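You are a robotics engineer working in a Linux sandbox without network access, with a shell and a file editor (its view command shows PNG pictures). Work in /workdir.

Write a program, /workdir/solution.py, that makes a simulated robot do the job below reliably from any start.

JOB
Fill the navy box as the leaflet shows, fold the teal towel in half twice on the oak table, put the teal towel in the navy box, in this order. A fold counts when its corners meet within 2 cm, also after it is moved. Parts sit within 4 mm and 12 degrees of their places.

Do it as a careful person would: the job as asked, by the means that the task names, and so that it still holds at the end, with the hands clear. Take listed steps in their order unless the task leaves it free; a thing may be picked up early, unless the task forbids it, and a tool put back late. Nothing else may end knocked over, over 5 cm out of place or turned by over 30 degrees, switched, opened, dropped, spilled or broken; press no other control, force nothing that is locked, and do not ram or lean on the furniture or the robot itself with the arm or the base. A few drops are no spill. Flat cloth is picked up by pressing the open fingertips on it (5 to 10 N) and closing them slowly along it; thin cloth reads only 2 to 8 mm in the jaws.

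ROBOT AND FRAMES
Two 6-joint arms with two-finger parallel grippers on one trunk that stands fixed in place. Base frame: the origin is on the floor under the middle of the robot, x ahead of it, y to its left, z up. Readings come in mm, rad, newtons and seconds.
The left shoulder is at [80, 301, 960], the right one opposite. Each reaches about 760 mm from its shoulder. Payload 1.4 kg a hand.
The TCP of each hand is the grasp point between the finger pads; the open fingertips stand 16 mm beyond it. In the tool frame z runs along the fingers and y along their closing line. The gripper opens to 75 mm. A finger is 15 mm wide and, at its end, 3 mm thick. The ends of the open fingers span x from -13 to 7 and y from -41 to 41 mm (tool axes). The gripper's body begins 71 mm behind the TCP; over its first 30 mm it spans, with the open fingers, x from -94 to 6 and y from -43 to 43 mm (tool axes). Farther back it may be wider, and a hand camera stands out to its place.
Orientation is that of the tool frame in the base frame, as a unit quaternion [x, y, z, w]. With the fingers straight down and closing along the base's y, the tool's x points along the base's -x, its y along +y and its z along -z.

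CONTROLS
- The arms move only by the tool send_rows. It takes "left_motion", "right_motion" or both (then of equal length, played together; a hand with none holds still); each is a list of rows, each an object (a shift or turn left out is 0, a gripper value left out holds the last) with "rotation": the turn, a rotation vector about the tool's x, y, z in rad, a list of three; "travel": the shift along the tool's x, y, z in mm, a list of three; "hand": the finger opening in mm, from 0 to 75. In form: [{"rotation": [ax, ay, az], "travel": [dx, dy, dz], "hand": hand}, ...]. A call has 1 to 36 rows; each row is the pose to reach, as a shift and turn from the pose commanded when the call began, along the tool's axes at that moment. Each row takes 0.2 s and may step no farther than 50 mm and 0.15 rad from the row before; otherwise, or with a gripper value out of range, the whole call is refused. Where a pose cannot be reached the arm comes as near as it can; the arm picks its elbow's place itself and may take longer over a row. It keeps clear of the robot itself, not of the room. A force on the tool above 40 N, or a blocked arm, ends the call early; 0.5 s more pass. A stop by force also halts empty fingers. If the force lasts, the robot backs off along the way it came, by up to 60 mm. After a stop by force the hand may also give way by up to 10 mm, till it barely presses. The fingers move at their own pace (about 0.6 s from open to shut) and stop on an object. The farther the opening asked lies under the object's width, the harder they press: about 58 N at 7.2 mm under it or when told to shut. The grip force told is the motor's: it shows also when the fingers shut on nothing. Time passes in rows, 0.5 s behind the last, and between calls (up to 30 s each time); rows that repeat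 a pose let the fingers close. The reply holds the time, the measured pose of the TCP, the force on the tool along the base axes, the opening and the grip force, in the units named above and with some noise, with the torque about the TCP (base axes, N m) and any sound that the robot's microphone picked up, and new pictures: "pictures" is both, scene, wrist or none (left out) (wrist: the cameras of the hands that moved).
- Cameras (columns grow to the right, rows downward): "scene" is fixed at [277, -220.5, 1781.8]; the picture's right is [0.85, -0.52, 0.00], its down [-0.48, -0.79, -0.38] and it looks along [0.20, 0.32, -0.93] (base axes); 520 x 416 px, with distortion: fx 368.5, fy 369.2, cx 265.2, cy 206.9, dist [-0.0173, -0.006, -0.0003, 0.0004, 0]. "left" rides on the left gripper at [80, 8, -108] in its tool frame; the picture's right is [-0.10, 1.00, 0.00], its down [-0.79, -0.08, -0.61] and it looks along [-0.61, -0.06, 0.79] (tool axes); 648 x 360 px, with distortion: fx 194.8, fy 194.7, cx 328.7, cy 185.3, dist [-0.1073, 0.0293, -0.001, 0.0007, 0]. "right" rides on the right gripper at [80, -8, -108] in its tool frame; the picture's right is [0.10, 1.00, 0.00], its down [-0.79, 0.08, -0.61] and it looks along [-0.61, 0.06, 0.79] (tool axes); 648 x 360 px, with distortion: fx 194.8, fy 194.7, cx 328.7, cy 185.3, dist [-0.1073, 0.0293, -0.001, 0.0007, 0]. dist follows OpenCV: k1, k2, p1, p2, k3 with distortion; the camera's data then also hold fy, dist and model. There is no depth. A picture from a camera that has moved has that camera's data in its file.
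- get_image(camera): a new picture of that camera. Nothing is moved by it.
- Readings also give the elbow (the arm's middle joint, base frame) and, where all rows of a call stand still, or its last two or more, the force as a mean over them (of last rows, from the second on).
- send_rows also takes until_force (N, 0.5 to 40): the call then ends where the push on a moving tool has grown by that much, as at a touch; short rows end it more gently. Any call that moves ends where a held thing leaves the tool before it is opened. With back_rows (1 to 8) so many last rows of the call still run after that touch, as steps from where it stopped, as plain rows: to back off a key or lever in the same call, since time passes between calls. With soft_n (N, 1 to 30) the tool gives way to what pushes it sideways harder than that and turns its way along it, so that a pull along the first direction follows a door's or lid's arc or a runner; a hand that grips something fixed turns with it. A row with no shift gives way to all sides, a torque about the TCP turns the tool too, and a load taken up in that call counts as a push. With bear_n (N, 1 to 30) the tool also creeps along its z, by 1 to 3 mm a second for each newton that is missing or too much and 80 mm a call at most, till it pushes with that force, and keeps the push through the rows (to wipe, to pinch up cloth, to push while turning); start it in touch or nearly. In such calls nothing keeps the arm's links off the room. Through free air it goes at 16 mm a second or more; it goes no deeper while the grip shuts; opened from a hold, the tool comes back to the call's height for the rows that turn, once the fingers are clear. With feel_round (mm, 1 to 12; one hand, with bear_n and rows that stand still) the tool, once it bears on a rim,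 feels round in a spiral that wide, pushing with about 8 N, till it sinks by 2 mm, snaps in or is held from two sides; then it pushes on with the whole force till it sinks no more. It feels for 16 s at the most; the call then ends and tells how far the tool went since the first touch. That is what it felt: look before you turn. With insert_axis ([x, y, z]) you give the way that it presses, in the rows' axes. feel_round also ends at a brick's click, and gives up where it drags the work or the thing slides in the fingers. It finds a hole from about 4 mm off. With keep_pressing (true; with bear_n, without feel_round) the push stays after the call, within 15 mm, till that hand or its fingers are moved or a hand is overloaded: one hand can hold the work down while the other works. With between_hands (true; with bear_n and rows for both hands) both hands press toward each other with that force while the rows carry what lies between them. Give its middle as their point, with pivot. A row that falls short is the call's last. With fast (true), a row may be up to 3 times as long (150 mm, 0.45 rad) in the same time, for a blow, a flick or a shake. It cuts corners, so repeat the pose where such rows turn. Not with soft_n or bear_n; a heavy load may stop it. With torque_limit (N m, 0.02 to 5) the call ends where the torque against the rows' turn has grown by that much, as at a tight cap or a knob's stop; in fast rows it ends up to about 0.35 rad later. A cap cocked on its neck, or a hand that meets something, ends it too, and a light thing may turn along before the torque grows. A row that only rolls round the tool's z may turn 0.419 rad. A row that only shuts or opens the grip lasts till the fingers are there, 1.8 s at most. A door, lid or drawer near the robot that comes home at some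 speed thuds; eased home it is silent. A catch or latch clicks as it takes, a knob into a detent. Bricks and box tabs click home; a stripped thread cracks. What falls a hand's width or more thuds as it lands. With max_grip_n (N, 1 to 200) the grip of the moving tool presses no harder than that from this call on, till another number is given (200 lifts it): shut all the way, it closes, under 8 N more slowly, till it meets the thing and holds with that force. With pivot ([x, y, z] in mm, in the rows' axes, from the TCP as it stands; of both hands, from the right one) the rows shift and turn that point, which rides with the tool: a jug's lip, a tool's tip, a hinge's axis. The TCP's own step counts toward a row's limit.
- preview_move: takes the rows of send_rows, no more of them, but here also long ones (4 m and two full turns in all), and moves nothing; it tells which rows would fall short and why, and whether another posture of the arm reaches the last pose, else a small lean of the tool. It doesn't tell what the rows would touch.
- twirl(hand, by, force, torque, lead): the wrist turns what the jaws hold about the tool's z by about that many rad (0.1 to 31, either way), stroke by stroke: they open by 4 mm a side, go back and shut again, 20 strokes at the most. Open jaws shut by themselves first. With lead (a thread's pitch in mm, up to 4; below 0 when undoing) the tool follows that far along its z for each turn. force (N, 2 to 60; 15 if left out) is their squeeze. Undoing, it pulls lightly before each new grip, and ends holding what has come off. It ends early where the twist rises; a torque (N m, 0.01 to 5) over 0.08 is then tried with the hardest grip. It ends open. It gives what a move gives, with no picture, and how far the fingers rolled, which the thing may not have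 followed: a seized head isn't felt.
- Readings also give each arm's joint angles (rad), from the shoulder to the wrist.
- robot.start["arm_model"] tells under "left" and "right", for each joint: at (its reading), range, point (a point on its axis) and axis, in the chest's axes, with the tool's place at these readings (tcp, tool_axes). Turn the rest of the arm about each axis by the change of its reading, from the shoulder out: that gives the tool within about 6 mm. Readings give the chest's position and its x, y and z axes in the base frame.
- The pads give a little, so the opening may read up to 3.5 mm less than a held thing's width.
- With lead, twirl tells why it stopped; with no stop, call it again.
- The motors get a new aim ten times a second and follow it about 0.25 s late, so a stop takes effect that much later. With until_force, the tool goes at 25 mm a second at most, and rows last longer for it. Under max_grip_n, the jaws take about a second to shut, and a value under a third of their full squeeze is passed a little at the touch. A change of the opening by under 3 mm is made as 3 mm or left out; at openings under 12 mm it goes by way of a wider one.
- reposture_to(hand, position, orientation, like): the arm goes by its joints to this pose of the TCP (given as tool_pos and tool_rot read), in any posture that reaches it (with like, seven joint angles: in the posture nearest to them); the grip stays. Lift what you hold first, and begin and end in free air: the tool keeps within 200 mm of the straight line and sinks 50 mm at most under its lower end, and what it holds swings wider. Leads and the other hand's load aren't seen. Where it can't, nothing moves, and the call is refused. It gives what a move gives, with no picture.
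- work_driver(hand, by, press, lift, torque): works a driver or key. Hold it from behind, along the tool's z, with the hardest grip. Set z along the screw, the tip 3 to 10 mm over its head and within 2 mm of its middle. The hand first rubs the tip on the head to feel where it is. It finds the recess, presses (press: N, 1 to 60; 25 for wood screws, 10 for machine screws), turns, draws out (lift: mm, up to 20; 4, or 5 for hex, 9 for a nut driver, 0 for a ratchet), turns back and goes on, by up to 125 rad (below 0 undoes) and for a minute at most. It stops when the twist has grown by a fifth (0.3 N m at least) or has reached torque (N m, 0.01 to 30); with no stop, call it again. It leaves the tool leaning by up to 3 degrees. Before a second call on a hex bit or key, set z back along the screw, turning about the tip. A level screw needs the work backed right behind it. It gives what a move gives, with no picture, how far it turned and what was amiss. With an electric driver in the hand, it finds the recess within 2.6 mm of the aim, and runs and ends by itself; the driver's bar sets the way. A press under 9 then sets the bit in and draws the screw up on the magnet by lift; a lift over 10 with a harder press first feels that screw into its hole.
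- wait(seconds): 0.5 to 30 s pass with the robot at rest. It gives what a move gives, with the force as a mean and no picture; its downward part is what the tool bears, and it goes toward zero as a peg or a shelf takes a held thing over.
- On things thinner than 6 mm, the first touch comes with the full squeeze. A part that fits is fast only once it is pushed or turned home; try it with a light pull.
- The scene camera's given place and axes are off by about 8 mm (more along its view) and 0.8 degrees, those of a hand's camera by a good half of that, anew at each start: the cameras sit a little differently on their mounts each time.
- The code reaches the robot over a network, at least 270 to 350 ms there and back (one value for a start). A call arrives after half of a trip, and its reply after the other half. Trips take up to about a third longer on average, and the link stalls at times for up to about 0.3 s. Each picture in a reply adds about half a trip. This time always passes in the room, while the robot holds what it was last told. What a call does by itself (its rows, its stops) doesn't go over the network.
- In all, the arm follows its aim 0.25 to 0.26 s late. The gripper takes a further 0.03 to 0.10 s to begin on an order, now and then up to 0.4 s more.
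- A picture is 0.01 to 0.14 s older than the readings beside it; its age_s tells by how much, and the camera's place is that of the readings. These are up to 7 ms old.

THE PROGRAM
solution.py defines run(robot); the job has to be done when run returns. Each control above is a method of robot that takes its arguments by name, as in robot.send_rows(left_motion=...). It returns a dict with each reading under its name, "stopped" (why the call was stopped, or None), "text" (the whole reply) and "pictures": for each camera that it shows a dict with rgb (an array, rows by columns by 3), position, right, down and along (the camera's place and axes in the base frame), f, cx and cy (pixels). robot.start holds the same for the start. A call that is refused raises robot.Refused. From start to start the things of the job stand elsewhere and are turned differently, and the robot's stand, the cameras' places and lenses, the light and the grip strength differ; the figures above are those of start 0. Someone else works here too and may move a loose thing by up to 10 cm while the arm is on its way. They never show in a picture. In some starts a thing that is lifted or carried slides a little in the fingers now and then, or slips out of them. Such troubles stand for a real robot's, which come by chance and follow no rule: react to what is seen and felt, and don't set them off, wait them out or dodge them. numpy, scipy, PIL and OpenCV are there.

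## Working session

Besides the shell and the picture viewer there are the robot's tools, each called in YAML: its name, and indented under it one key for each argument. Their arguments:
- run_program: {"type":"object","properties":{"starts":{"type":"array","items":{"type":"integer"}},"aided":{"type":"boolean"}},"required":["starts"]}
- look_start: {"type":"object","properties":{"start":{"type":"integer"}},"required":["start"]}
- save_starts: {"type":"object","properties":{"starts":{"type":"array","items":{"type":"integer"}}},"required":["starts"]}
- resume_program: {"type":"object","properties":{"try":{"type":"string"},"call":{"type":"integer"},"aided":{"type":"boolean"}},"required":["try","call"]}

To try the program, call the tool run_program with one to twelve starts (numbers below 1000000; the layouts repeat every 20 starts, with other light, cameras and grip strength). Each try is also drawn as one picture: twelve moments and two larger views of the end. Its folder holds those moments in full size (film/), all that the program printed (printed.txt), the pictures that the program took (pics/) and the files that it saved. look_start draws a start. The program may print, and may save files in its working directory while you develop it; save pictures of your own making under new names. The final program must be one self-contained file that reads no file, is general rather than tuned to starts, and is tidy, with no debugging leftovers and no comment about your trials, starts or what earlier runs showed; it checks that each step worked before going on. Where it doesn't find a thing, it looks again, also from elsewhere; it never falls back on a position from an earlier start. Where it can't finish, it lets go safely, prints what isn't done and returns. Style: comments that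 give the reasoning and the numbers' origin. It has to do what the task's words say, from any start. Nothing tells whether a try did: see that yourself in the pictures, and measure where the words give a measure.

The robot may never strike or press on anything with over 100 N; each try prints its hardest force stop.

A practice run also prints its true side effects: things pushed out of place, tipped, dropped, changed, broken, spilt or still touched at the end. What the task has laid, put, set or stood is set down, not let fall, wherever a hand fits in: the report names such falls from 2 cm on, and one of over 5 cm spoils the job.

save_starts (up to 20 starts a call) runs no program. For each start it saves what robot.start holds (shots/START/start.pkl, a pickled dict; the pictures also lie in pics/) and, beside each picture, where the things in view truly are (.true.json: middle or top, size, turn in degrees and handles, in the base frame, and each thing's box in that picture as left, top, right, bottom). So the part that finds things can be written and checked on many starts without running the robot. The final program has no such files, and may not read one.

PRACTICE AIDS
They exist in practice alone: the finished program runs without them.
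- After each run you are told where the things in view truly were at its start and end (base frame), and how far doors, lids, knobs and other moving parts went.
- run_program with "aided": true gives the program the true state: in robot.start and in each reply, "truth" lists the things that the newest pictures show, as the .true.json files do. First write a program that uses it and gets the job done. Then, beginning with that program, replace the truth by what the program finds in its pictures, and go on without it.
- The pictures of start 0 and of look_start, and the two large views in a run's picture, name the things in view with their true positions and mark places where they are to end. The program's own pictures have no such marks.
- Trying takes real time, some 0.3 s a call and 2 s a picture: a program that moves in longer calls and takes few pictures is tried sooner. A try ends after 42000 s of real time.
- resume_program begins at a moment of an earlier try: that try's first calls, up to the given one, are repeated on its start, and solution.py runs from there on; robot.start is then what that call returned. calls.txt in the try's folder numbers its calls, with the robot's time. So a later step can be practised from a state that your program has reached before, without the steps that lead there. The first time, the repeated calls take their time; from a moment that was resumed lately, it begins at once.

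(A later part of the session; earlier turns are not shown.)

```bash
cd /workdir && cat src/25_things.py src/35_find.py src/50_bench.py src/70_block.py
```

```text
# ---------------------------------------------------------------- the things of the job

# Sizes are the things' own, measured on them; where each one stands is always found anew.
TABLE_Z = 740.0
BALL_R = 21.35  # a golf ball is 42.7 mm across
CUP_R = 18.0    # the round seats for the balls, in the insert and in the block
BALL_SEATED = math.sqrt(BALL_R ** 2 - CUP_R ** 2)  # a seated ball's middle over the rim

TOWEL_SIZE = np.array([280.0, 380.0])
LAYER = 6.0  # the towel's thickness

# The box's frame: origin on the table under its middle, x from the insert to the empty bay.
BOX_SIZE = np.array([330.0, 250.0, 32.0])
BOX_WALL = 4.1
BOX_FLOOR = 6.0
INSERT_TOP = 26.0
INSERT_END = -39.2
BAY_MIDDLE = np.array([61.0, 0.0, BOX_FLOOR])
# The leaflet: white on the left, yellow in the middle, pink on the right. Its steps are the
# balls, the tees, the pitch repairer (prongs down) and the ball marker.
BALL_CUPS = {"pink": np.array([-73.4, -75.0, INSERT_TOP]),
             "yellow": np.array([-73.4, 0.0, INSERT_TOP]),
             "white": np.array([-73.4, 75.0, INSERT_TOP])}
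TEE_HOLES = [np.array([-132.3, y, INSERT_TOP]) for y in (102.9, 71.9, 40.9, 9.9)]
REPAIRER_SLOT = np.array([-132.3, -32.0, INSERT_TOP])
MARKER_SLOT = np.array([-132.3, -87.0, INSERT_TOP])
INSERT_OUTLINE = Outline.joined(
    [Outline.ring(cup, CUP_R, 20) for cup in BALL_CUPS.values()]
    + [Outline.ring(hole, 2.45, 8) for hole in TEE_HOLES]
    + [Outline.oblong(REPAIRER_SLOT, 4.3, 22.5, 4), Outline.oblong(MARKER_SLOT, 4.3, 40.5, 4),
       Outline.line((INSERT_END, -110, INSERT_TOP), (INSERT_END, 110, INSERT_TOP), 20, (-1, 0, 0))])


def box_edges(eye):
    """The box's outline and contrast as seen from `eye` (box frame). A wall shows its foot
    against the table when the eye is outside it, and hides the insert's edge from there."""
    outer, inner = [], [INSERT_OUTLINE]
    for out in np.array([(1.0, 0, 0), (-1, 0, 0), (0, 1, 0), (0, -1, 0)]):
        half = abs(out @ BOX_SIZE) / 2
        run = np.cross(UP, out) * (BOX_SIZE / 2 - 8)
        middle = out * half + UP * (0 if eye @ out > half else BOX_SIZE[2])
        outer.append(Outline.line(middle - run, middle + run, 14, out))
        middle = out * (half - BOX_WALL) + UP * (BOX_SIZE[2] if eye @ out > half - BOX_WALL else INSERT_TOP)
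        if out[0] < 0:
            inner.append(Outline.line(middle - run, middle + run, 14, -out))
        elif out[1]:
            inner.append(Outline.line(middle + [-152, 0, 0], middle + [INSERT_END - 5, 0, 0], 8, -out))
    return assorted((Outline.joined(inner), hole_in_insert), (Outline.joined(outer), rim_of_box))


# The block's frame: origin under its middle, x from the tees to the marker.
BLOCK_SIZE = np.array([250.0, 145.0, 22.0])
BLOCK_TOP = BLOCK_SIZE[2]
BLOCK_CUPS = [np.array([x, 32.7, BLOCK_TOP]) for x in (-75.0, 5.0, 85.0)]
STOCK_TEES = [np.array([x, -37.0, BLOCK_TOP]) for x in (-107.0, -71.3, -35.5, 0.3)]
STOCK_REPAIRER = np.array([48.0, -37.0, BLOCK_TOP])
STOCK_MARKER = np.array([98.5, -37.0, BLOCK_TOP])


def block_edges(eye):
    """The block's cups and upper rim; they look alike from everywhere."""
    return assorted((Outline.joined([Outline.ring(cup, CUP_R, 28) for cup in BLOCK_CUPS]), hole_in_block),
                    (Outline.oblong(UP * BLOCK_TOP, *BLOCK_SIZE[:2], 12), rim_of(is_wood)))


# One fingertip's edge as the hand's camera sees it: tool axes, y from the finger's pad.
FINGER_EDGE = np.array([[-11.8, 0.1, 8.8], [-4.6, 0.1, 16.8], [5.1, 0.2, 16.2], [6.1, 1.6, 16.0],
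                        [5.9, 2.8, 15.4], [6.1, 3.2, 12.2], [5.9, 5.9, -1.6]])
FINGERTIP = np.array([0.0, 0.0, 16.0])


def finger_outline(opening, sign):
    corners = (FINGER_EDGE + [0, opening / 2, 0]) * [1, sign, 1]
    outward = np.array([(0, -1, 0), (0, -1, 0), (1, -1, 0), (1, 1, 0), (0, 1, 0), (0, 1, 0)])
    return Outline.joined([Outline.line(*piece) for piece in zip(
        corners[:-1], corners[1:], (5, 3, 2, 2, 3, 5), outward * [1, sign, 1])])


# ---------------------------------------------------------------- finding things anywhere

CELL = 5.0
# All that the arms can reach of the table, and a margin, as a map with a point for each cell.
TABLE_MAP = np.stack(np.meshgrid(np.arange(100, 900, CELL), np.arange(-1000, 1000, CELL), [TABLE_Z],
                                 indexing="ij"), -1)[:, :, 0]
STENCIL = grid(240, CELL).reshape(97, 97, 3)


def within(points, middle, size):
    return (np.abs(points[..., :2] - middle) < np.array(size) / 2).all(-1)


def area_against(inside, outside):
    """Weights that give the mean over one area less the mean over another."""
    return inside / inside.sum() - outside / outside.sum()


def best_match(view, height, layers, stencils, angles, enough):
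    """Lay a picture flat at a height over the table, split it into layers of colour and slide
    a stencil over each. Gives the pose where they score best, or None below `enough`."""
    maps = layers(view.colours(view.project(TABLE_MAP + UP * height)))
    best = (enough, None)
    for angle in angles:
        score = sum(cv2.filter2D(layer.astype(np.float32), -1, weights.astype(np.float32),
                                 borderType=cv2.BORDER_CONSTANT)
                    for layer, weights in zip(maps, stencils(STENCIL @ about_z(angle))))
        if score.max() > best[0]:
            best = (score.max(), Pose(TABLE_MAP.reshape(-1, 3)[score.argmax()], about_z(angle)))
    return best[1]


FULL_TURN = np.radians(np.arange(-180, 180, 5))


def find_box(view):
    """A green insert beside a navy bay; the leaflet's pictures of them are far too small."""
    def stencils(at):
        insert = within(at, (-100, 0), (122, 242))
        return (area_against(insert, within(at, (-100, 0), (162, 282)) & ~insert) * 0.6,
                area_against(within(at, (61, 0), (200, 242)), insert) * 0.4)

    return best_match(view, INSERT_TOP, lambda rgb: (is_green(rgb), is_navy(rgb)), stencils, FULL_TURN, 0.55)


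def find_block(view):
    """Redder wood than the table, with three dark cups along one side."""
    def layers(rgb):
        wood = is_wood(rgb)
        if not wood.any():
            return wood, wood
        red, blue = rgb[..., 0] + 5, rgb[..., 2] + 5
        warmth = np.log(red / blue) - np.median(np.log(red / blue)[wood])  # the block's is 0.3
        return (np.clip(warmth / 0.25, 0, 1) * ~IS_BALL["yellow"](rgb),
                np.clip(2.2 - red / np.median(red[wood]) / 0.4, 0, 1) * (red > blue))

    def stencils(at):
        top = within(at, 0, BLOCK_SIZE[:2])
        cups = sum(np.linalg.norm((at - cup)[..., :2], axis=-1) < CUP_R for cup in BLOCK_CUPS) > 0
        return (area_against(top, within(at, 0, BLOCK_SIZE[:2] + 40) & ~top) * 0.6,
                area_against(cups, top & ~cups) * 0.4)

    return best_match(view, BLOCK_TOP, layers, stencils, FULL_TURN, 0.45)


def find_towel(view, size, enough=0.55):
    """A teal oblong of this size, its first side pointing away from the robot."""
    def stencils(at):
        cloth = within(at, 0, size)
        return [area_against(cloth, within(at, 0, size + 40) & ~cloth)]

    return best_match(view, LAYER, lambda rgb: [is_teal(rgb)], stencils,
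                      np.radians(np.arange(-44, 45, 2)), enough)


def facing(view, points):
    """For each point, two directions square to its line of sight."""
    sight = points - view.pose.p
    across = np.cross(sight, view.pose.R[:, 1])
    both = np.stack([across, np.cross(sight, across)], -2)
    return both / np.linalg.norm(both, axis=-1, keepdims=True)


def circle(radius, count):
    angles = np.arange(count) * 2 * math.pi / count
    return np.c_[np.cos(angles), np.sin(angles)] * radius


def find_ball(view, colour, near=None, reach=0.0):
    """The middle of a ball: a disc of its colour and size, with no more of that colour round
    it, that lies on the table or on one of the things. None if there is no such disc."""
    is_ball = IS_BALL[colour]
    spots = TABLE_MAP.reshape(-1, 3) + UP * BALL_R if near is None else near + grid(reach, 3.0)
    spots = spots[is_ball(view.colours(view.project(spots)))]
    if not len(spots):
        return None
    disc, ring = np.vstack([circle(7, 6), circle(16, 14)]), circle(31, 20)
    inner, outer = (view.colours(view.project(spots[:, None] + offsets @ facing(view, spots)))
                    for offsets in (disc, ring))
    ground = (is_wood(outer) | is_teal(outer) | is_green(outer) | is_navy(outer)).mean(1)
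    score = is_ball(inner).mean(1) - is_ball(outer).mean(1) + np.minimum(ground - 0.6, 0)
    if score.max() < 0.55:
        return None
    best = spots[score.argmax()]
    middle = spots[(score > score.max() - 0.1) & (np.linalg.norm(spots - best, axis=1) < 20)].mean(0)
    across = facing(view, middle)
    rim = Outline.ring(middle, BALL_R, 32, np.c_[across.T, np.cross(*across)])
    # Its size in the picture tells its distance, so a ball that sits higher comes out right too.
    fit = fit_edges(view, lambda shift: rim.placed(Pose(shift)).drawn(view), [6, 6, 4], rim_of(is_ball, 25))
    if fit.used.sum() >= 13:
        return middle + fit.values
    return middle if view.name == "scene" else None


# ---------------------------------------------------------------- keeping track of the table

def box_distance(points, pose, low, high):
    """Distance of points from a box that spans low to high in the frame of a pose."""
    local = pose.inv() @ points
    return np.linalg.norm(np.maximum(np.maximum(low - local, local - high), 0), axis=-1)


def hand_spheres(opening):
    """Spheres round the upper fingers, the gripper's body and the camera: x, y, z, radius."""
    fingers = [(x, sign * (opening / 2 + radius / 2), z, radius) for sign in (1, -1)
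               for x, z, radius in ((-1, 8, 8), (-7, -12, 13), (-16, -42, 20))]
    body = [(x, y, -90, 22) for x in (-15, -72) for y in (-22, 22)]
    return np.array(fingers + body + [(88, 0, -118, 26)], float)


class Bench:
    """Where the things stand, kept up to date from the pictures, and how to get at them."""

    def __init__(self, robot):
        self.rig = Rig(robot)
        self.survey = self.rig.survey
        self.marks = {}    # the box and the block
        self.balls = {}    # each ball's middle
        self.towel = None  # the open towel's pose
        self.filler = self.fetcher = None  # the arm on the box's side, and the other

    @property
    def box(self):
        return self.marks["box"].pose

    @property
    def block(self):
        return self.marks["block"].pose

    def raised_hand(self, arm, bearing, distance):
        """A pose 22 cm over the table, from which the hand's camera overlooks much of it."""
        return arm.eased(Pose(SHOULDER[arm.side] + about_z(bearing) @ [distance, 0, 0], hand_axes(bearing, 0.25)))

    def park(self, *arms, bearing=1.0):
        """Fold arms back to their own sides, out of each other's way and the scene camera's."""
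        tracks = {}
        for arm in arms or self.rig.arms.values():
            pose = self.raised_hand(arm, bearing if arm.side == "left" else -bearing, 270)
            if norm(arm.pose.p - pose.p) > 40:
                tracks[arm] = (arm.route(pose), None)
        if tracks:
            self.rig.play(tracks)

    def make_way_for(self, arm):
        other = self.rig.right if arm is self.rig.left else self.rig.left
        self.park(other)

    def overviews(self):
        """Pictures of the whole table, from ever other places."""
        self.park()
        yield self.rig.look("scene")
        self.park(bearing=0.0)
        yield self.rig.look("scene")
        for arm, outward in ((self.rig.left, 1), (self.rig.right, -1)):
            self.make_way_for(arm)
            for bearing in (0.0, -0.6, 0.6):
                arm.travel(self.raised_hand(arm, bearing * outward, 380), WIDE_OPEN)
                yield arm.look()

    def search(self, finders):
        """Run finders (by the name of their thing) over the overviews until each has a result."""
        found = {}
        for view in self.overviews():
            results = {name: find(view) for name, find in finders.items() if name not in found}
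            found.update({name: result for name, result in results.items() if result is not None})
            if len(found) == len(finders):
                return found
        raise Trouble("cannot find the " + " or the ".join(name for name in finders if name not in found))

    def over(self, arm, point, height, heading=0.0, lean=0.0):
        """A pose from which the camera has a point in clear view, short of the fingertips.
        The heading counts from the arm's bearing."""
        R = hand_axes(arm.bearing(point) + heading, lean)
        sight = np.array([15.0, 0.0, height])
        return arm.eased(holding(point, R, sight), sight)

    def look_round(self):
        """Find all things, then learn each arm's errors from the thing on its side."""
        finders = {"box": find_box, "block": find_block, "towel": lambda view: find_towel(view, TOWEL_SIZE)}
        found = self.search(finders)
        self.towel = found["towel"]
        box_is_left = found["box"].p[1] > found["block"].p[1]
        self.filler, self.fetcher = (self.rig.left, self.rig.right)[::1 if box_is_left else -1]
        self.calibrate(self.filler, "box", found["box"] @ [-90, 0, INSERT_TOP])
        self.calibrate(self.fetcher, "block", found["block"] @ [0, 0, BLOCK_TOP])
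        # The scene camera sees both things, which ties the two arms into one frame.
        self.park()
        view = self.rig.look("scene")
        for mark in self.marks.values():
            sighting = mark.spot(view, 60)
            if sighting:
                self.survey.learn(view, mark, *sighting)
        found = self.search({"towel": finders["towel"],
                             **{colour: partial(find_ball, colour=colour) for colour in BALL_CUPS}})
        self.towel = found.pop("towel")
        self.balls = {colour: self.resting(ball, view.pose.p) for colour, ball in found.items()}

    def resting(self, ball, eye):
        """A ball's distance is hard to see; so move it along the line of sight to where it rests."""
        height = TABLE_Z + BALL_R + LAYER * within(self.towel.inv() @ ball, 0, TOWEL_SIZE)
        if within(self.box.inv() @ ball, 0, BOX_SIZE[:2]):
            on_insert = (self.box.inv() @ ball)[0] < INSERT_END
            height = TABLE_Z + BALL_R + (INSERT_TOP if on_insert else BOX_FLOOR)
        for cup in [self.block @ cup for cup in BLOCK_CUPS] + [self.box @ cup for cup in BALL_CUPS.values()]:
            if norm((ball - cup)[:2]) < 22:
                height = cup[2] + BALL_SEATED
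        return eye + (ball - eye) * (height - eye[2]) / (ball - eye)[2]

    def calibrate(self, arm, name, point):
        """Look at a landmark with the wrist turned several ways, so that the joints' errors can
        be told apart; until then the hand may be off by 5 cm, and stays high. Then look at the
        fingers against the towel."""
        edges, find = LANDMARKS[name]
        self.make_way_for(arm)
        for height, heading, lean in ((190, 0.0, 0.0), (160, 0.9, 0.1), (160, -0.9, 0.1), (190, 0.0, 0.55)):
            arm.travel(self.over(arm, point, height, heading, lean), WIDE_OPEN)
            view = arm.look()
            pose = None if name in self.marks else find(view)
            mark = Landmark(edges, pose) if pose else self.marks.get(name)
            sighting = mark and mark.spot(view, 36, 4 if self.survey.count(arm.side) < 3 else 2)
            if sighting:
                self.marks[name] = mark
                self.survey.learn(view, mark, *sighting)
        if self.survey.count(arm.side) < 2:
            raise Trouble(f"the {arm.side} hand's camera cannot make out the {name}")
        found, side = [], np.sign(point[1] - self.towel.p[1])
        for x, y, heading in ((-60, 60, 0.0), (-50, 20, 0.3), (-80, 40, -0.3), (-30, 0, 0.0),
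                              (0, 100, 0.0), (-20, 110, 0.3), (10, 80, -0.3)):
            pose = self.over(arm, self.towel @ [x, y * side, 0], 75, heading, 0.0)
            if arm.slack(pose) < REACH_MARGIN:
                continue
            arm.travel(pose, WIDE_OPEN, TABLE_Z + 75)
            view = arm.look()
            found += self.survey.sight_fingers(view)
            sighting = self.marks[name].spot(view, 16, 2)
            if sighting:
                self.survey.learn(view, self.marks[name], *sighting)
            if len(found) == 2:
                break
        if found:
            self.survey.shift_camera(arm.side, np.mean(found, 0))

    def watch(self, arm, name):
        """Look at the box or the block from where the arm is. Gives the picture and the thing's
        pose as this arm's readings need it, or None if it is not in sight."""
        view, mark = arm.look(), self.marks[name]
        balls = self.balls.values()
        sighting = mark.spot(view, balls=balls) or mark.spot(view, 24, balls=balls)
        if not sighting:
            pose = LANDMARKS[name][1](view)
            mark = pose and self.landmark(name, pose)
            sighting = mark and mark.spot(view, 16, balls=balls)
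            if not sighting:
                return view, None
        found = view.pose @ sighting[0].inv()
        # The arms are known to 3 mm; if the thing is farther off, it has been moved.
        shift = self.marks[name].pose.twist_to(found)
        if norm(shift[3:5]) > 6 or abs(shift[2]) > 0.03:
            mark = self.landmark(name, found)
        self.marks[name] = mark
        self.survey.learn(view, mark, *sighting)
        return view, arm.needs(view, mark.pose)

    def find_again(self, name):
        """Seek the box or the block in the overviews. They are good to a centimetre, so what
        was known before holds if they agree with it."""
        pose = self.search({name: LANDMARKS[name][1]})[name]
        if norm((pose.p - self.marks[name].pose.p)[:2]) > 20:
            self.marks[name] = self.landmark(name, pose)

    def landmark(self, name, pose):
        """A fresh landmark that stands level, on the table or on the towel."""
        on_cloth = name == "block" and within(self.towel.inv() @ pose.p, 0, TOWEL_SIZE)
        level = Pose(pose.p, about_z(pose.yaw)).at_height(TABLE_Z + LAYER * on_cloth)
        return Landmark(LANDMARKS[name][0], level, Landmark.ON_CLOTH if on_cloth else Landmark.ON_TABLE)

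    def visit(self, arm, name, pose_for, opening=None, height=SAFE_Z):
        """Go to a pose that depends on where the box or the block stands, and follow the thing
        if it has been moved. Gives what watch gives, or None twice where the way was cut short."""
        self.make_way_for(arm)
        for _ in range(4):
            before = self.marks[name].pose
            if not arm.travel(pose_for(before), opening, height):
                return None, None
            view, here = self.watch(arm, name)
            if here is None:
                self.find_again(name)
            elif norm(here.p - before.p) < 12:
                return view, here
        raise Trouble(f"lost sight of the {name}")

    def room(self, pose, opening, but=None):
        """The least distance of the hand from the box, the block and the balls but one."""
        spheres = hand_spheres(opening)
        points = pose @ spheres[:, :3]
        gaps = [points[:, 2] - TABLE_Z,
                box_distance(points, self.box, BOX_SIZE * [-0.5, -0.5, 0], BOX_SIZE * [0.5, 0.5, 0.6]),
                box_distance(points, self.box, np.array([-140, -110, 0]), np.array([-125, 110, 78])),
                box_distance(points, self.block, BLOCK_SIZE * [-0.5, -0.5, 0], BLOCK_SIZE * [0.5, 0.5, 0.7]),
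                box_distance(points, self.block, np.array([-116, -57, 0]), np.array([102, -17, 78]))]
        gaps += [np.linalg.norm(points - ball, axis=1) - BALL_R
                 for colour, ball in self.balls.items() if colour != but]
        return float((np.array(gaps) - spheres[:, 3]).min())


LANDMARKS = {"box": (box_edges, find_box), "block": (block_edges, find_block)}


# ---------------------------------------------------------------- the block

class Carrier:
    """No arm reaches both the block and the box. So one arm carries the block to the open
    towel, where the other reaches it, and puts it back when it is empty."""

    OPENING = 44.0  # one finger in the middle cup, the other outside: 22 mm of wood between

    def __init__(self, bench):
        self.bench = bench
        self.arm = bench.fetcher
        self.home = None

    def grasp(self, *places):
        """The lean needed to hold the block at all these places, and the tool's pose on it."""
        for lean in np.radians([0, 6, -6, 12, 18, 24]):
            grasp = holding(np.array([2.0 + 8 * lean, 59.0, 9.5]), hand_axes(0, lean), FINGERTIP)
            if all(self.arm.slack((place @ grasp).raised(lift)) > REACH_MARGIN + 0.03
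                   for place in places for lift in (0, 45)):
                return abs(lean), grasp
        return math.inf, None

    def effort(self, place):
        """How hard it is to empty the block at this place."""
        bench = self.bench
        costs = [part.axes(bench.filler, place, bench.box)[0] for part in (PARTS[5], PARTS[4], PARTS[0])]
        return sum(costs) / 2 if max(costs) == math.inf else sum(costs) / 2 + min(
            sum(ball_axes(arm, place @ cup)[0] for arm in (bench.filler, bench.fetcher)) for cup in BLOCK_CUPS[:2]) / 2

    def sweeps_a_ball(self, start, end):
        loose = [ball for ball in self.bench.balls.values()
                 if not within(start.inv() @ ball, 0, BLOCK_SIZE[:2])]
        return any(box_distance(ball, start.blend(end, share), -BLOCK_SIZE / 2, BLOCK_SIZE * [0.5, 0.5, 3]) < BALL_R + 6
                   for ball in loose for share in np.linspace(0.1, 1, 10))

    def station(self):
        """The best place for the block: well on the towel and clear of the box."""
        bench = self.bench
        corners = BLOCK_SIZE * [[0.5, 0.5, 0], [0.5, -0.5, 0], [-0.5, 0.5, 0], [-0.5, -0.5, 0]]
        best = (math.inf, None)
        for swing in np.radians([0, -20, 20, -40, 40]):
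            for x in (0, -25, 25, -50, -75, -95):
                for y in np.arange(-100, 101, 25):
                    place = Pose(bench.towel @ [x, y, LAYER], about_z(bench.box.yaw + swing))
                    cost = 0.3 * abs(swing) + 0.003 * abs(x + 25) + 0.5 * self.sweeps_a_ball(bench.block, place)
                    if cost < best[0] and np.abs(bench.box.inv() @ (place @ corners))[:, 1].min() > BOX_SIZE[1] / 2 + 30:
                        cost += self.grasp(bench.block, place)[0]
                        if cost < best[0]:
                            best = min(best, (cost + self.effort(place), place), key=lambda option: option[0])
        if best[1] is None:
            raise Trouble("no place for the block is within reach of both arms")
        return best[1]

    def held(self):
        return 19 < self.arm.opening < 30

    def carry(self, goal):
        """One go at carrying the block; wherever it ends, it is set down and let go."""
        bench, arm = self.bench, self.arm

        def above(block):
            grasp = self.grasp(block, goal)[1]
            if grasp is None:
                raise Trouble("the block stands out of reach")
            return (block @ grasp).raised(45)

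        _, here = bench.visit(arm, "block", above, self.OPENING)
        if here is None:
            return
        self.home = self.home or bench.block
        taken = above(here).raised(-45)
        arm.move(taken.raised(20), 14)
        arm.settle(taken.raised(20), 1.5, 9)
        if not arm.approach(taken, 5, 2.5):
            arm.move(taken.raised(45), 12)
            return
        arm.grip(0, max_grip_n=200)
        # It is carried just clear of the towel's edge, so that a slip does no harm.
        start, lift = bench.block, 68 if self.sweeps_a_ball(bench.block, goal) else 24
        hold = arm.pose.inv() @ here
        reached = start
        for share in (0, 0, 0.3, 0.65, 1):
            pose = start.blend(goal, share).at_height(TABLE_Z + lift) @ hold.inv()
            if not (self.held() and arm.move(pose, 22 if share else 7, 0)):
                break
            reached = start.blend(goal, share)
            arm.settle(pose, 3.0)
            hold = self.in_hand(hold)
        else:
            arm.move(goal.raised(7) @ hold.inv(), 6)
            arm.settle(goal.raised(7) @ hold.inv(), 3.0)
        if self.held():
            # As the table takes the weight, the droop goes out of the arm. Wood on wood strikes
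            # hard, so this is done at 12 mm a second.
            reached = bench.landmark("block", arm.pose @ hold).pose
            arm.droop = np.zeros(6)
            arm.play(arm.line(inverse(arm.side, arm.aim), arm.row(reached @ hold.inv()), 2.5), 0)
        arm.droop = np.zeros(6)
        arm.grip(self.OPENING)
        arm.move(arm.pose.raised(45), 12)
        bench.marks["block"] = bench.landmark("block", reached)
        for colour, ball in bench.balls.items():
            if within(start.inv() @ ball, 0, BLOCK_SIZE[:2]):
                bench.balls[colour] = bench.block @ (start.inv() @ ball)
        if bench.watch(arm, "block")[1] is None:
            bench.find_again("block")

    def in_hand(self, hold):
        """The block tips a little in the fingers; see how it now hangs from the tool."""
        view = self.arm.look()
        sighting = Landmark(block_edges, view.tool @ hold).spot(view, 6, 3)
        return view.tool.inv() @ view.pose @ sighting[0].inv() if sighting else hold

    def move_to(self, goal, close_enough):
        for _ in range(4):
            self.carry(goal)
            gap = self.bench.block.twist_to(goal)
            if norm(gap[3:5]) < close_enough and abs(gap[2]) < 0.12:
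                return
        raise Trouble("the block could not be carried")

    def needed(self):
        return self.effort(self.bench.block) > 1.5

    def bring(self):
        self.move_to(self.station(), 15)

    def put_back(self):
        if self.home is not None:
            self.move_to(self.home, 12)
            self.home = None
```

```bash
cd /workdir && cat src/20_view.py; cat dev/lib.py dev/g.sh exp/t0.py exp/t1.py dev/build.py dev/pics.py dev/ed.py
```

```text
# ---------------------------------------------------------------- pictures

class View:
    """One picture with its lens; `pose` is the best estimate of where it was taken from."""

    def __init__(self, name, picture):
        self.name = name
        self.rgb = cv2.GaussianBlur(picture["rgb"].astype(np.float32), (0, 0), 0.6)
        axes = np.array([picture["right"], picture["down"], picture["along"]], float).T
        self.told = Pose(picture["position"], Rotation.from_matrix(axes).as_matrix())
        self.pose = self.told
        self.focal = np.array([picture["f"], picture.get("fy", picture["f"])], float)
        self.centre = np.array([picture["cx"], picture["cy"]], float)
        self.lens = np.array(picture.get("dist", np.zeros(5)), float)
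        self.size = np.array(self.rgb.shape[1::-1])
        # For a hand's camera: the tool's estimated pose, the arm's joints and the opening.
        self.tool = self.joints = self.opening = None

    def _distort(self, n):
        k1, k2, p1, p2, k3 = self.lens
        x, y = n[..., 0], n[..., 1]
        r = x * x + y * y
        gain = 1 + r * (k1 + r * (k2 + r * k3))
        return np.stack([x * gain + 2 * p1 * x * y + p2 * (r + 2 * x * x),
                         y * gain + 2 * p2 * x * y + p1 * (r + 2 * y * y)], -1)

    def project(self, points, pose=None):
        """Pixels of points; those behind the camera or far off its axis land outside."""
        pose = pose or self.pose
        local = (np.asarray(points, float) - pose.p) @ pose.R
        flat = local[..., :2] / np.maximum(local[..., 2:], 1e-3)
        flat *= np.minimum(1, 2.5 / (np.linalg.norm(flat, axis=-1, keepdims=True) + 1e-9))
        return self._distort(flat) * self.focal + self.centre

    def rays(self, pixels):
        seen = (np.asarray(pixels, float) - self.centre) / self.focal
        flat = seen.copy()
        for _ in range(25):
            flat += 0.6 * (seen - self._distort(flat))
        rays = np.concatenate([flat, np.ones(flat.shape[:-1] + (1,))], -1) @ self.pose.R.T
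        return rays / np.linalg.norm(rays, axis=-1, keepdims=True)

    def on_level(self, pixels, z):
        """Where the pixels' rays meet the level plane at height z."""
        rays = self.rays(pixels)
        return self.pose.p + rays * (z - self.pose.p[2]) / np.minimum(rays[..., 2:], -1e-3)

    def inside(self, pixels, border=2):
        return ((pixels >= border) & (pixels <= self.size - 1 - border)).all(-1)

    def behind_hand(self, points):
        """Which points the camera's own gripper hides, judged where their rays pass its front."""
        if self.tool is None:
            return np.zeros(points.shape[:-1], bool)
        eye, local = self.tool.inv() @ self.pose.p, self.tool.inv() @ points
        share = (eye[0] - 6) / np.maximum(eye[0] - local[..., 0], 1e-3)
        _, y, z = np.moveaxis(eye + (local - eye) * share[..., None], -1, 0)
        beside = np.abs(y) - self.opening / 2
        finger = (z < 19) & (beside > -3 - (16 - z) * 0.12) & (beside < 6 + (16 - z) * 0.45)
        return (share < 1) & (finger | (z < -45) & (np.abs(y) < 75))

    def colours(self, pixels):
        """Interpolated colours at an array of pixels; black outside the picture."""
        flat = pixels.reshape(-1, 2).astype(np.float32)
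        count = len(flat)
        flat = np.pad(flat, ((0, -count % 1024), (0, 0))).reshape(-1, 1024, 2)
        found = cv2.remap(self.rgb, flat, None, cv2.INTER_LINEAR)
        return found.reshape(-1, 3)[:count].reshape(pixels.shape[:-1] + (3,))

    def scale(self, point):
        """Pixels to a millimetre at this point."""
        return self.focal[0] / norm(point - self.pose.p)


# Colours are told by red and blue as shares of green, which the light's brightness leaves alone.
# The bounds lie well outside the things' own shares, as a colour cast shifts these by a tenth.

def channels(rgb):
    return rgb[..., 0], rgb[..., 1], rgb[..., 2]


def hue(red, blue, darkest):
    def test(rgb):
        r, g, b = channels(rgb)
        return ((r >= red[0] * g) & (r <= red[1] * g) & (b >= blue[0] * g) & (b <= blue[1] * g)
                & (np.maximum(np.maximum(r, g), b) > darkest))
    return test


is_wood = hue((1.0, 1.6), (0.4, 0.93), 45)       # table 1.12 and 0.79, block 1.32 and 0.66
is_green = hue((0.0, 0.72), (0.3, 0.86), 22)     # 0.45 and 0.66
is_navy = hue((0.5, 1.2), (1.15, 4.0), 12)       # 0.82 and 1.46
is_teal = hue((0.0, 0.66), (0.88, 1.4), 30)      # 0.33 and 1.07
is_orange = hue((1.65, 9.0), (0.0, 0.8), 60)     # 2.1 and 0.5
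is_pale = hue((0.8, 1.12), (0.86, 1.2), 105)     # the towel's stripes
IS_BALL = {"pink": hue((1.35, 3.5), (1.02, 2.2), 70), "yellow": hue((0.75, 1.2), (0.0, 0.52), 70),
           "white": hue((0.8, 1.33), (0.87, 1.25), 80)}  # it mirrors what stands near


def is_grey(rgb):
    return rgb.max(-1) - rgb.min(-1) < 0.2 * rgb.max(-1) + 6


# A contrast rates the colours just inside and just outside a supposed edge. It gives the
# strength of the step and whether these colours can belong to that edge at all.

def hole_in_insert(inner, outer):
    step = outer[..., 1] - inner[..., 1]
    return step, is_green(outer) & (step > 0.12 * outer[..., 1])


def rim_of_box(inner, outer):
    step = outer[..., 1] - inner[..., 1]
    return step / 2, (is_wood(outer) | is_teal(outer)) & (inner[..., 2] > inner[..., 0]) & (step > 25)


def hole_in_block(inner, outer):
    step = outer[..., 0] - inner[..., 0]
    return step, is_wood(outer) & (step > 0.12 * outer[..., 0]) & (inner[..., 0] > inner[..., 2])


def rim_of(is_thing, least=14):
    def contrast(inner, outer):
        step = np.linalg.norm(outer - inner, axis=-1)
        return step / 2, is_thing(inner) & (step > least)
    return contrast


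def finger_edge(inner, outer):
    step = np.linalg.norm(outer - inner, axis=-1)
    paler = outer.max(-1) > inner.max(-1) + 12
    return step, paler & (~is_grey(outer) | is_pale(outer)) & (step > 25)


def assorted(*pieces):
    """Join pairs of an outline and its contrast into one such pair."""
    ends = np.cumsum([len(outline.points) for outline, _ in pieces])

    def contrast(inner, outer):
        ratings = [rate(inner[..., end - len(outline.points):end, :],
                        outer[..., end - len(outline.points):end, :])
                   for (outline, rate), end in zip(pieces, ends)]
        return tuple(np.concatenate(rating, -1) for rating in zip(*ratings))

    return Outline.joined([outline for outline, _ in pieces]), contrast


class Outline:
    """Points on a thing's edges, each with the edge's direction and the way outward."""

    def __init__(self, points, along, outward):
        self.points, self.along, self.outward = points, along, outward

    @classmethod
    def ring(cls, centre, radius, count, axes=np.eye(3)):
        a = (np.arange(count) + 0.5) * 2 * math.pi / count
        outward = np.c_[np.cos(a), np.sin(a), 0 * a] @ axes.T
        return cls(centre + outward * radius, np.cross(axes[:, 2], outward), outward)

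    @classmethod
    def line(cls, start, end, count, outward):
        start, end = np.array(start, float), np.array(end, float)
        share = (np.arange(count)[:, None] + 0.5) / count
        return cls(start + share * (end - start), np.tile(unit(end - start), (count, 1)),
                   np.tile(np.array(outward, float), (count, 1)))

    @classmethod
    def oblong(cls, centre, size_x, size_y, spacing):
        """A level rectangle; corners are left out, as blur rounds them."""
        sides = []
        for out, run, half, length in (((1, 0, 0), (0, 1, 0), size_x / 2, size_y),
                                       ((0, 1, 0), (1, 0, 0), size_y / 2, size_x)):
            reach = np.array(run) * max(length / 2 - 2, 1)
            for outward in (np.array(out), -np.array(out)):
                middle = centre + outward * half
                count = max(2, int(length / spacing))
                sides.append(cls.line(middle - reach, middle + reach, count, outward))
        return cls.joined(sides)

    @classmethod
    def joined(cls, parts):
        return cls(*(np.vstack([getattr(part, name) for part in parts])
                     for name in ("points", "along", "outward")))

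    def placed(self, pose):
        return Outline(pose @ self.points, self.along @ pose.R.T, self.outward @ pose.R.T)

    def drawn(self, view, pose=None):
        """The points' pixels and the outward normals in the picture."""
        pixels = view.project(self.points, pose)
        run = view.project(self.points + self.along * 0.2, pose) - pixels
        out = view.project(self.points + self.outward * 0.2, pose) - pixels
        normals = run[:, ::-1] * [1, -1] / (np.linalg.norm(run, axis=1, keepdims=True) + 1e-9)
        return pixels, normals * np.where((normals * out).sum(1) < 0, -1, 1)[:, None]


def find_edges(view, pixels, normals, reach, contrast):
    """Seek each edge within `reach` pixels along its normal: (pixels found, which count)."""
    fine = 0.25
    steps = np.arange(-reach - 1.25, reach + 1.26, fine)
    colours = view.colours(pixels + normals * steps[:, None, None])
    strength, fitting = (rating.T for rating in contrast(colours[:-10], colours[10:]))
    rows = np.arange(len(pixels))
    best = np.clip(np.where(fitting, strength, -1).argmax(1), 1, strength.shape[1] - 2)
    before, peak, after = (strength[rows, best + k] for k in (-1, 0, 1))
    shift = 0.5 * (before - after) / np.minimum(before - 2 * peak + after, -1e-6)
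    found = pixels + normals * (steps[best + 5] + np.clip(shift, -1, 1) * fine)[:, None]
    good = fitting[rows, best] & (peak >= before) & (peak >= after) & view.inside(found, 4)
    return found, good


class Fit:
    """Result of fitting numbers to edges: the numbers, their information, the edges used."""

    def __init__(self, values, information, used):
        self.values, self.information, self.used = values, information, used


EDGE_NOISE = 0.35  # px, scatter of one edge point


def fit_edges(view, draw, sigma, contrast, reaches=(4, 2.5, 1.5, 1.5), start=None):
    """Find the numbers (prior: zero, give or take sigma) for which draw(numbers), an outline's
    pixels and normals, lies on the picture's edges. Hidden stretches count as outliers."""
    sigma = np.asarray(sigma, float)
    values = np.zeros(len(sigma)) if start is None else np.array(start, float)
    for reach in reaches:
        pixels, normals = draw(values)
        found, good = find_edges(view, pixels, normals, reach, contrast)
        slopes = np.stack([((draw(values + step)[0] - pixels) * normals).sum(1) / step.max()
                           for step in np.diag(sigma * 0.01)], 1)
        gaps = ((found - pixels) * normals).sum(1)
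        change = np.zeros(len(sigma))
        for tolerance in np.geomspace(reach, 1.5 * EDGE_NOISE, 6):
            left = gaps - slopes @ change
            weights = good / (1 + (left / tolerance) ** 2) ** 2 / EDGE_NOISE ** 2
            information = slopes.T @ (slopes * weights[:, None])
            change = np.linalg.solve(information + np.diag(sigma ** -2),
                                     slopes.T @ (weights * gaps) - values / sigma ** 2)
        values = values + change
    return Fit(values, information, good & (np.abs(gaps - slopes @ change) < 2.5 * EDGE_NOISE))
import glob,pickle,sys,json
for _f in sorted(glob.glob('/workdir/src/*.py')): exec(compile(open(_f).read(),_f,'exec'))
from show import mont,lab,scat
np.set_printoptions(precision=2,suppress=True,linewidth=170)
def load(run):
    import os
    f=open(glob.glob(f'/workdir/runs/{run}*/log.pkl' if '_' not in run else f'/workdir/runs/{run}/log.pkl')[0],'rb');L=[]
    while True:
        try: n,name,kw,r=pickle.load(f)
        except EOFError: return L
        for v in r['pictures'].values(): v['rgb']=cv2.imdecode(v['rgb'],1)
        if name=='get_image': r={**L[-1][3],**r}
        L.append((n,name,kw,r))
def mk(r,h):
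    v=View(h,r['pictures'][h])
    if h!='scene':
        v.joints=joints_of(h,r[h+'_joint angles']);v.read=forward(h,v.joints)[0];v.opening=r[h+'_gripper_width']
    return v
def old(run):
    return pickle.load(open(f'/workdir/runs/{run}/log.pkl','rb'))
def top(v,pose,z,xr,yr,sc=3):
    xs=np.arange(xr[0],xr[1],1/sc);ys=np.arange(yr[1],yr[0],-1/sc)
    P=np.stack(np.broadcast_arrays(xs[None,:],ys[:,None],z),-1)
    return np.clip(v.colours(v.project(pose@P)),0,255).astype(np.uint8)[...,::-1].copy()
def shot(s):
    st=pickle.load(open(f'/workdir/shots/{s}/start.pkl','rb'));T={}
    for c in('left','right','scene'):
        for t in json.load(open(f'/workdir/shots/{s}/pics/000_{c}.true.json'))['things']:
            if 'centre' in t: T[t['name']]=t
    return st,T
class _U(pickle.Unpickler):
    def persistent_load(self,k): return None if k=='robot' else globals()[k[2:]]
def ck(run,tag): return _U(open(glob.glob(f'/workdir/runs/{run}*/ck_{tag}.pkl' if '_' not in run else f'/workdir/runs/{run}/ck_{tag}.pkl')[0],'rb')).load()[1]
def vw(L,n,survey,h=None):
    r=[x for x in L if x[0]>=n and x[1]=='get_image'][0][3];h=h or list(r['pictures'])[0]
    return survey.place(mk(r,h))
def draw(v,pts,crop,sc=6,cols=((0,255,255),(255,0,255),(255,255,0),(0,0,255))):
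    im=cv2.resize(np.clip(v.rgb,0,255).astype(np.uint8)[crop[1]:crop[3],crop[0]:crop[2],::-1],None,fx=sc,fy=sc,interpolation=cv2.INTER_CUBIC)
    for P,c in zip(pts,cols):
        for p in np.atleast_2d(P): cv2.circle(im,tuple(int(x) for x in (p-crop[:2]+0.5)*sc),1,c,-1)
    return im
def aims(L,h):
    """per send_rows call of this arm: n, list of aim joints per row, reading joints"""
    aim=forward(h,joints_of(h,L[0][3][h+'_joint angles']))[0];out=[]
    for n,name,kw,r in L[1:]:
        q=joints_of(h,r[h+'_joint angles'])
        if name=='send_rows' and h+'_motion' in kw:
            ps=[aim@Pose(x['travel'],turn(x['rotation'])) for x in kw[h+'_motion']]
            out.append((n,[inverse(h,aim)]+[inverse(h,p) for p in ps],q,r));aim=ps[-1]
        if name=='reposture_to' and kw['hand']==h: aim=Pose(kw['position'],Rotation.from_quat(kw['orientation']).as_matrix())
        elif name=='send_rows' and r['stopped']: aim=forward(h,q)[0]
    return out
for d in runs/$1*; do echo $d; grep -v "^  \|Traceback\|checkpoint\|real\|^$" $d/out.txt | grep -v "${2:-zzzz}" | sed 's/array//g;s/  */ /g' | cut -c1-160; done
def truec():
    t=_REC.truth.get('teal towel');return None if not t else np.array(t[0]['own_corners'])+OFF
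def tc(frame=None):
    C=truec()
    if C is None: return ''
    if frame is not None: C=Pose(frame.p*[1,1,0]+[0,0,740],frame.R).inv()@C
    return str(np.round(C).astype(int).tolist()).replace(' ','')+f" top{_REC.truth['teal towel'][0]['top_z']-740:.0f}"
OFF=np.zeros(3)
def setoff(bench):
    """truth -> survey frame, from box and block"""
    global OFF
    OFF=np.mean([bench.marks[k].pose.p-_REC.truth[n][0]['centre'] for k,n in(('box','navy box'),('block','wooden stock block')) if n in _REC.truth],0)*[1,1,0];bench.OFF=OFF
def resume(path,robot):
    global OFF
    s=restore('/workdir/runs/'+path+'.pkl');f=s[0] if isinstance(s,tuple) else s;b=getattr(f,'bench',f);b.rig.robot=robot;OFF=getattr(b,'OFF',OFF)
    return s
def run(robot):
    bench=Bench(robot);bench.look_round();setoff(bench);checkpoint('look',bench)
    f=Folder(bench);f.first_fold();checkpoint('f1',f);f.second_fold();checkpoint('f2',f);f.lay_in_box();bench.park();bench.rig.look('scene')
"""python3 dev/build.py [final | exp files...]"""
import glob,sys
s=''.join(open(f).read() for f in sorted(glob.glob('/workdir/src/*.py')))
if sys.argv[1:]!=['final']:
    for f in sys.argv[1:]: s+='\n\n'+open(f).read()
    s+=open('/workdir/dev/wrap.py').read()
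compile(s,'solution.py','exec')
open('/workdir/solution.py','w').write(s);print(len(s.split('\n')),'lines')
"""python3 dev/pics.py run cols scale cams n n-m ... [crop=x0,y0,x1,y1] [scrop=...]"""
from lib import *
L=load(sys.argv[1]);cams=sys.argv[4];crop={};ns=[]
for x in sys.argv[5:]:
    if '=' in x: crop[x.split('=')[0]]=[int(v) for v in x.split('=')[1].split(',')]
    else: ns+=list(range(int(x.split('-')[0]),int(x.split('-')[-1])+1))
ims=[];sc=float(sys.argv[3])
for n,name,kw,r in L:
    if n in ns:
        for h,p in r['pictures'].items():
            if h[0] not in cams: continue
            im=p['rgb'][...,::-1];c=crop.get('scrop' if h=='scene' else 'crop')
            if c: im=im[c[1]:c[3],c[0]:c[2]]
            ims.append(lab(cv2.resize(im,None,fx=sc,fy=sc,interpolation=cv2.INTER_CUBIC if sc>1 else cv2.INTER_AREA),f'{n}{h[0]}'))
mont(ims,int(sys.argv[2]))
def sub(path,*pairs):
    s=open(path).read()
    for a,b in zip(pairs[::2],pairs[1::2]):
        assert s.count(a)==1,(path,s.count(a),a[:60]);s=s.replace(a,b)
    open(path,'w').write(s)
def between(path,a,b,new):
    s=open(path).read();i=s.index(a);j=s.index(b,i) if b else len(s)
    open(path,'w').write(s[:i]+new+s[j:])
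```

```bash
cd /workdir && cat dev/wrap.py; python3 dev/pics.py 037_start13 2 0.9 lr 49-53; cat runs/037_start13/out.txt | cut -c1-200 | head -40
```

```text
# ================================================================ DEV WRAPPER (not in the final program)
import pickle as _pickle, sys as _sys, types as _types, traceback as _tb, os as _os, time as _time, builtins as _bi, io as _io
np.set_printoptions(precision=2, suppress=True, linewidth=200)
_out = None
def say(*a):
    global _out
    if _out is None: _out = open('out.txt', 'a')
    _bi.print(f'[{_REC.n} {_REC.clock:.0f}]', *a, file=_out); _out.flush()
class _P(_pickle.Pickler):
    def persistent_id(self, o):
        if isinstance(o, Rec): return 'robot'
        if isinstance(o, (type, _types.FunctionType)) and globals().get(getattr(o, '__name__', '')) is o and getattr(o, '__module__', None) == __name__: return 'g:' + o.__name__
class _U(_pickle.Unpickler):
    def persistent_load(self, k): return _REC if k == 'robot' else globals()[k[2:]]
def checkpoint(tag, state):
    _P(open(f'ck_{tag}.pkl', 'wb')).dump((_REC.n, state)); say('checkpoint', tag)
def restore(path):
    n, state = _U(open(path, 'rb')).load(); _REC.n = n
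    return state
class Rec:
    def __init__(s, robot):
        s.r = robot; s.n = 0; s.start = robot.start; s.Refused = robot.Refused; s.clock = 0; s.truth = {}
        s.f = open('log.pkl', 'wb'); s.note('start', {}, robot.start)
    def note(s, name, kw, r):
        s.clock = r.get('clock', s.clock)
        if r.get('pictures'):
            seen = {}
            for t in r.get('truth', []) or []:
                if 'top' in t: continue
                seen.setdefault(t['name'], []).append(t)
            s.truth.update(seen); s.seen = seen
        q = dict(r); q['pictures'] = {k: {**v, 'rgb': cv2.imencode('.png', v['rgb'])[1]} for k, v in (r.get('pictures') or {}).items()}
        _pickle.dump((s.n, name, kw, q), s.f); s.f.flush()
    def __getattr__(s, name):
        f = getattr(s.r, name)
        def g(**kw):
            r = f(**kw)
            if name != 'preview_move' or True: s.n += 1
            s.note(name, kw, r)
            if name == 'send_rows' and (r['stopped'] or 'out of reach' in r['text']):
                say('  !', r['stopped'], [l for l in r['text'].split('\n') if 'out of reach' in l])
            return r
        return g
_real_run = run
def run(robot):
    global _REC
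    _REC = Rec(robot); t0 = _time.time()
    try: _real_run(_REC)
    except Exception: say(_tb.format_exc()); _bi.print(_tb.format_exc()[-400:])
    say('real', round(_time.time() - t0))
[30 65] checkpoint look
[32 71] corner [405.99 247.82 743.  ] [[405,250,743],[436,-129,743],[714,-116,743],[683,263,745]] top6
[37 82] take True 3.8 0.2 [-0.89  1.09  5.08] [ 4.85  4.81 -0.46]
[39 86] corner [ 429.75 -119.91  743.  ] [[413,222,744],[433,-123,743],[712,-116,743],[683,263,745]] top18
[44 96] take True 3.8 0.2 [-1.21 -1.82  3.72] [ 6.33 -3.05  2.8 ]
[49 109] foot None
[50 109] foot None
[50 109] true [[48,170,148],[52,-150,142],[-22,-189,3],[-44,190,3]] top162
[52 114] foot None
[53 114] foot None
[53 114] true [[40,162,89],[46,-162,82],[-26,-193,3],[-23,188,3]] top102
[54 118] checkpoint f1held
[58 122] fold1 [ 50. -10.   0.] -0.3 [[-7,179,9],[4,-188,9],[-26,-193,3],[-23,188,3]] top19
[58 122] checkpoint f1
[61 129] Traceback (most recent call last):
  File "solution.py", line 2156, in run
    try: _real_run(_REC)
         ~~~~~~~~~^^^^^^
  File "solution.py", line 2106, in run
    f=Folder(bench);f.first_fold();checkpoint('f1',f);f.second_fold();checkpoint('f2',f);f.lay_in_box();bench.park();bench.rig.look('scene')
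                                                      ~~~~~~~~~~~~~^^
  File "solution.py", line 2011, in second_fold
    say('left', arm.side, self.frame.inv() @ seen)
                          ~~~~~~~~~~~~~~~~~^~~~~~
  File "solution.py", line 67, in __matmul__
    return np.asarray(other, float) @ self.R.T + self.p
           ~~~~~~~~~~~~~~~~~~~~~~~~~^~~~~~~~~~
ValueError: matmul: Input operand 0 does not have enough dimensions (has 0, gufunc core with signature (n?,k),(k,m?)->(n?,m?) requires 1)

[61 129] real 323
```

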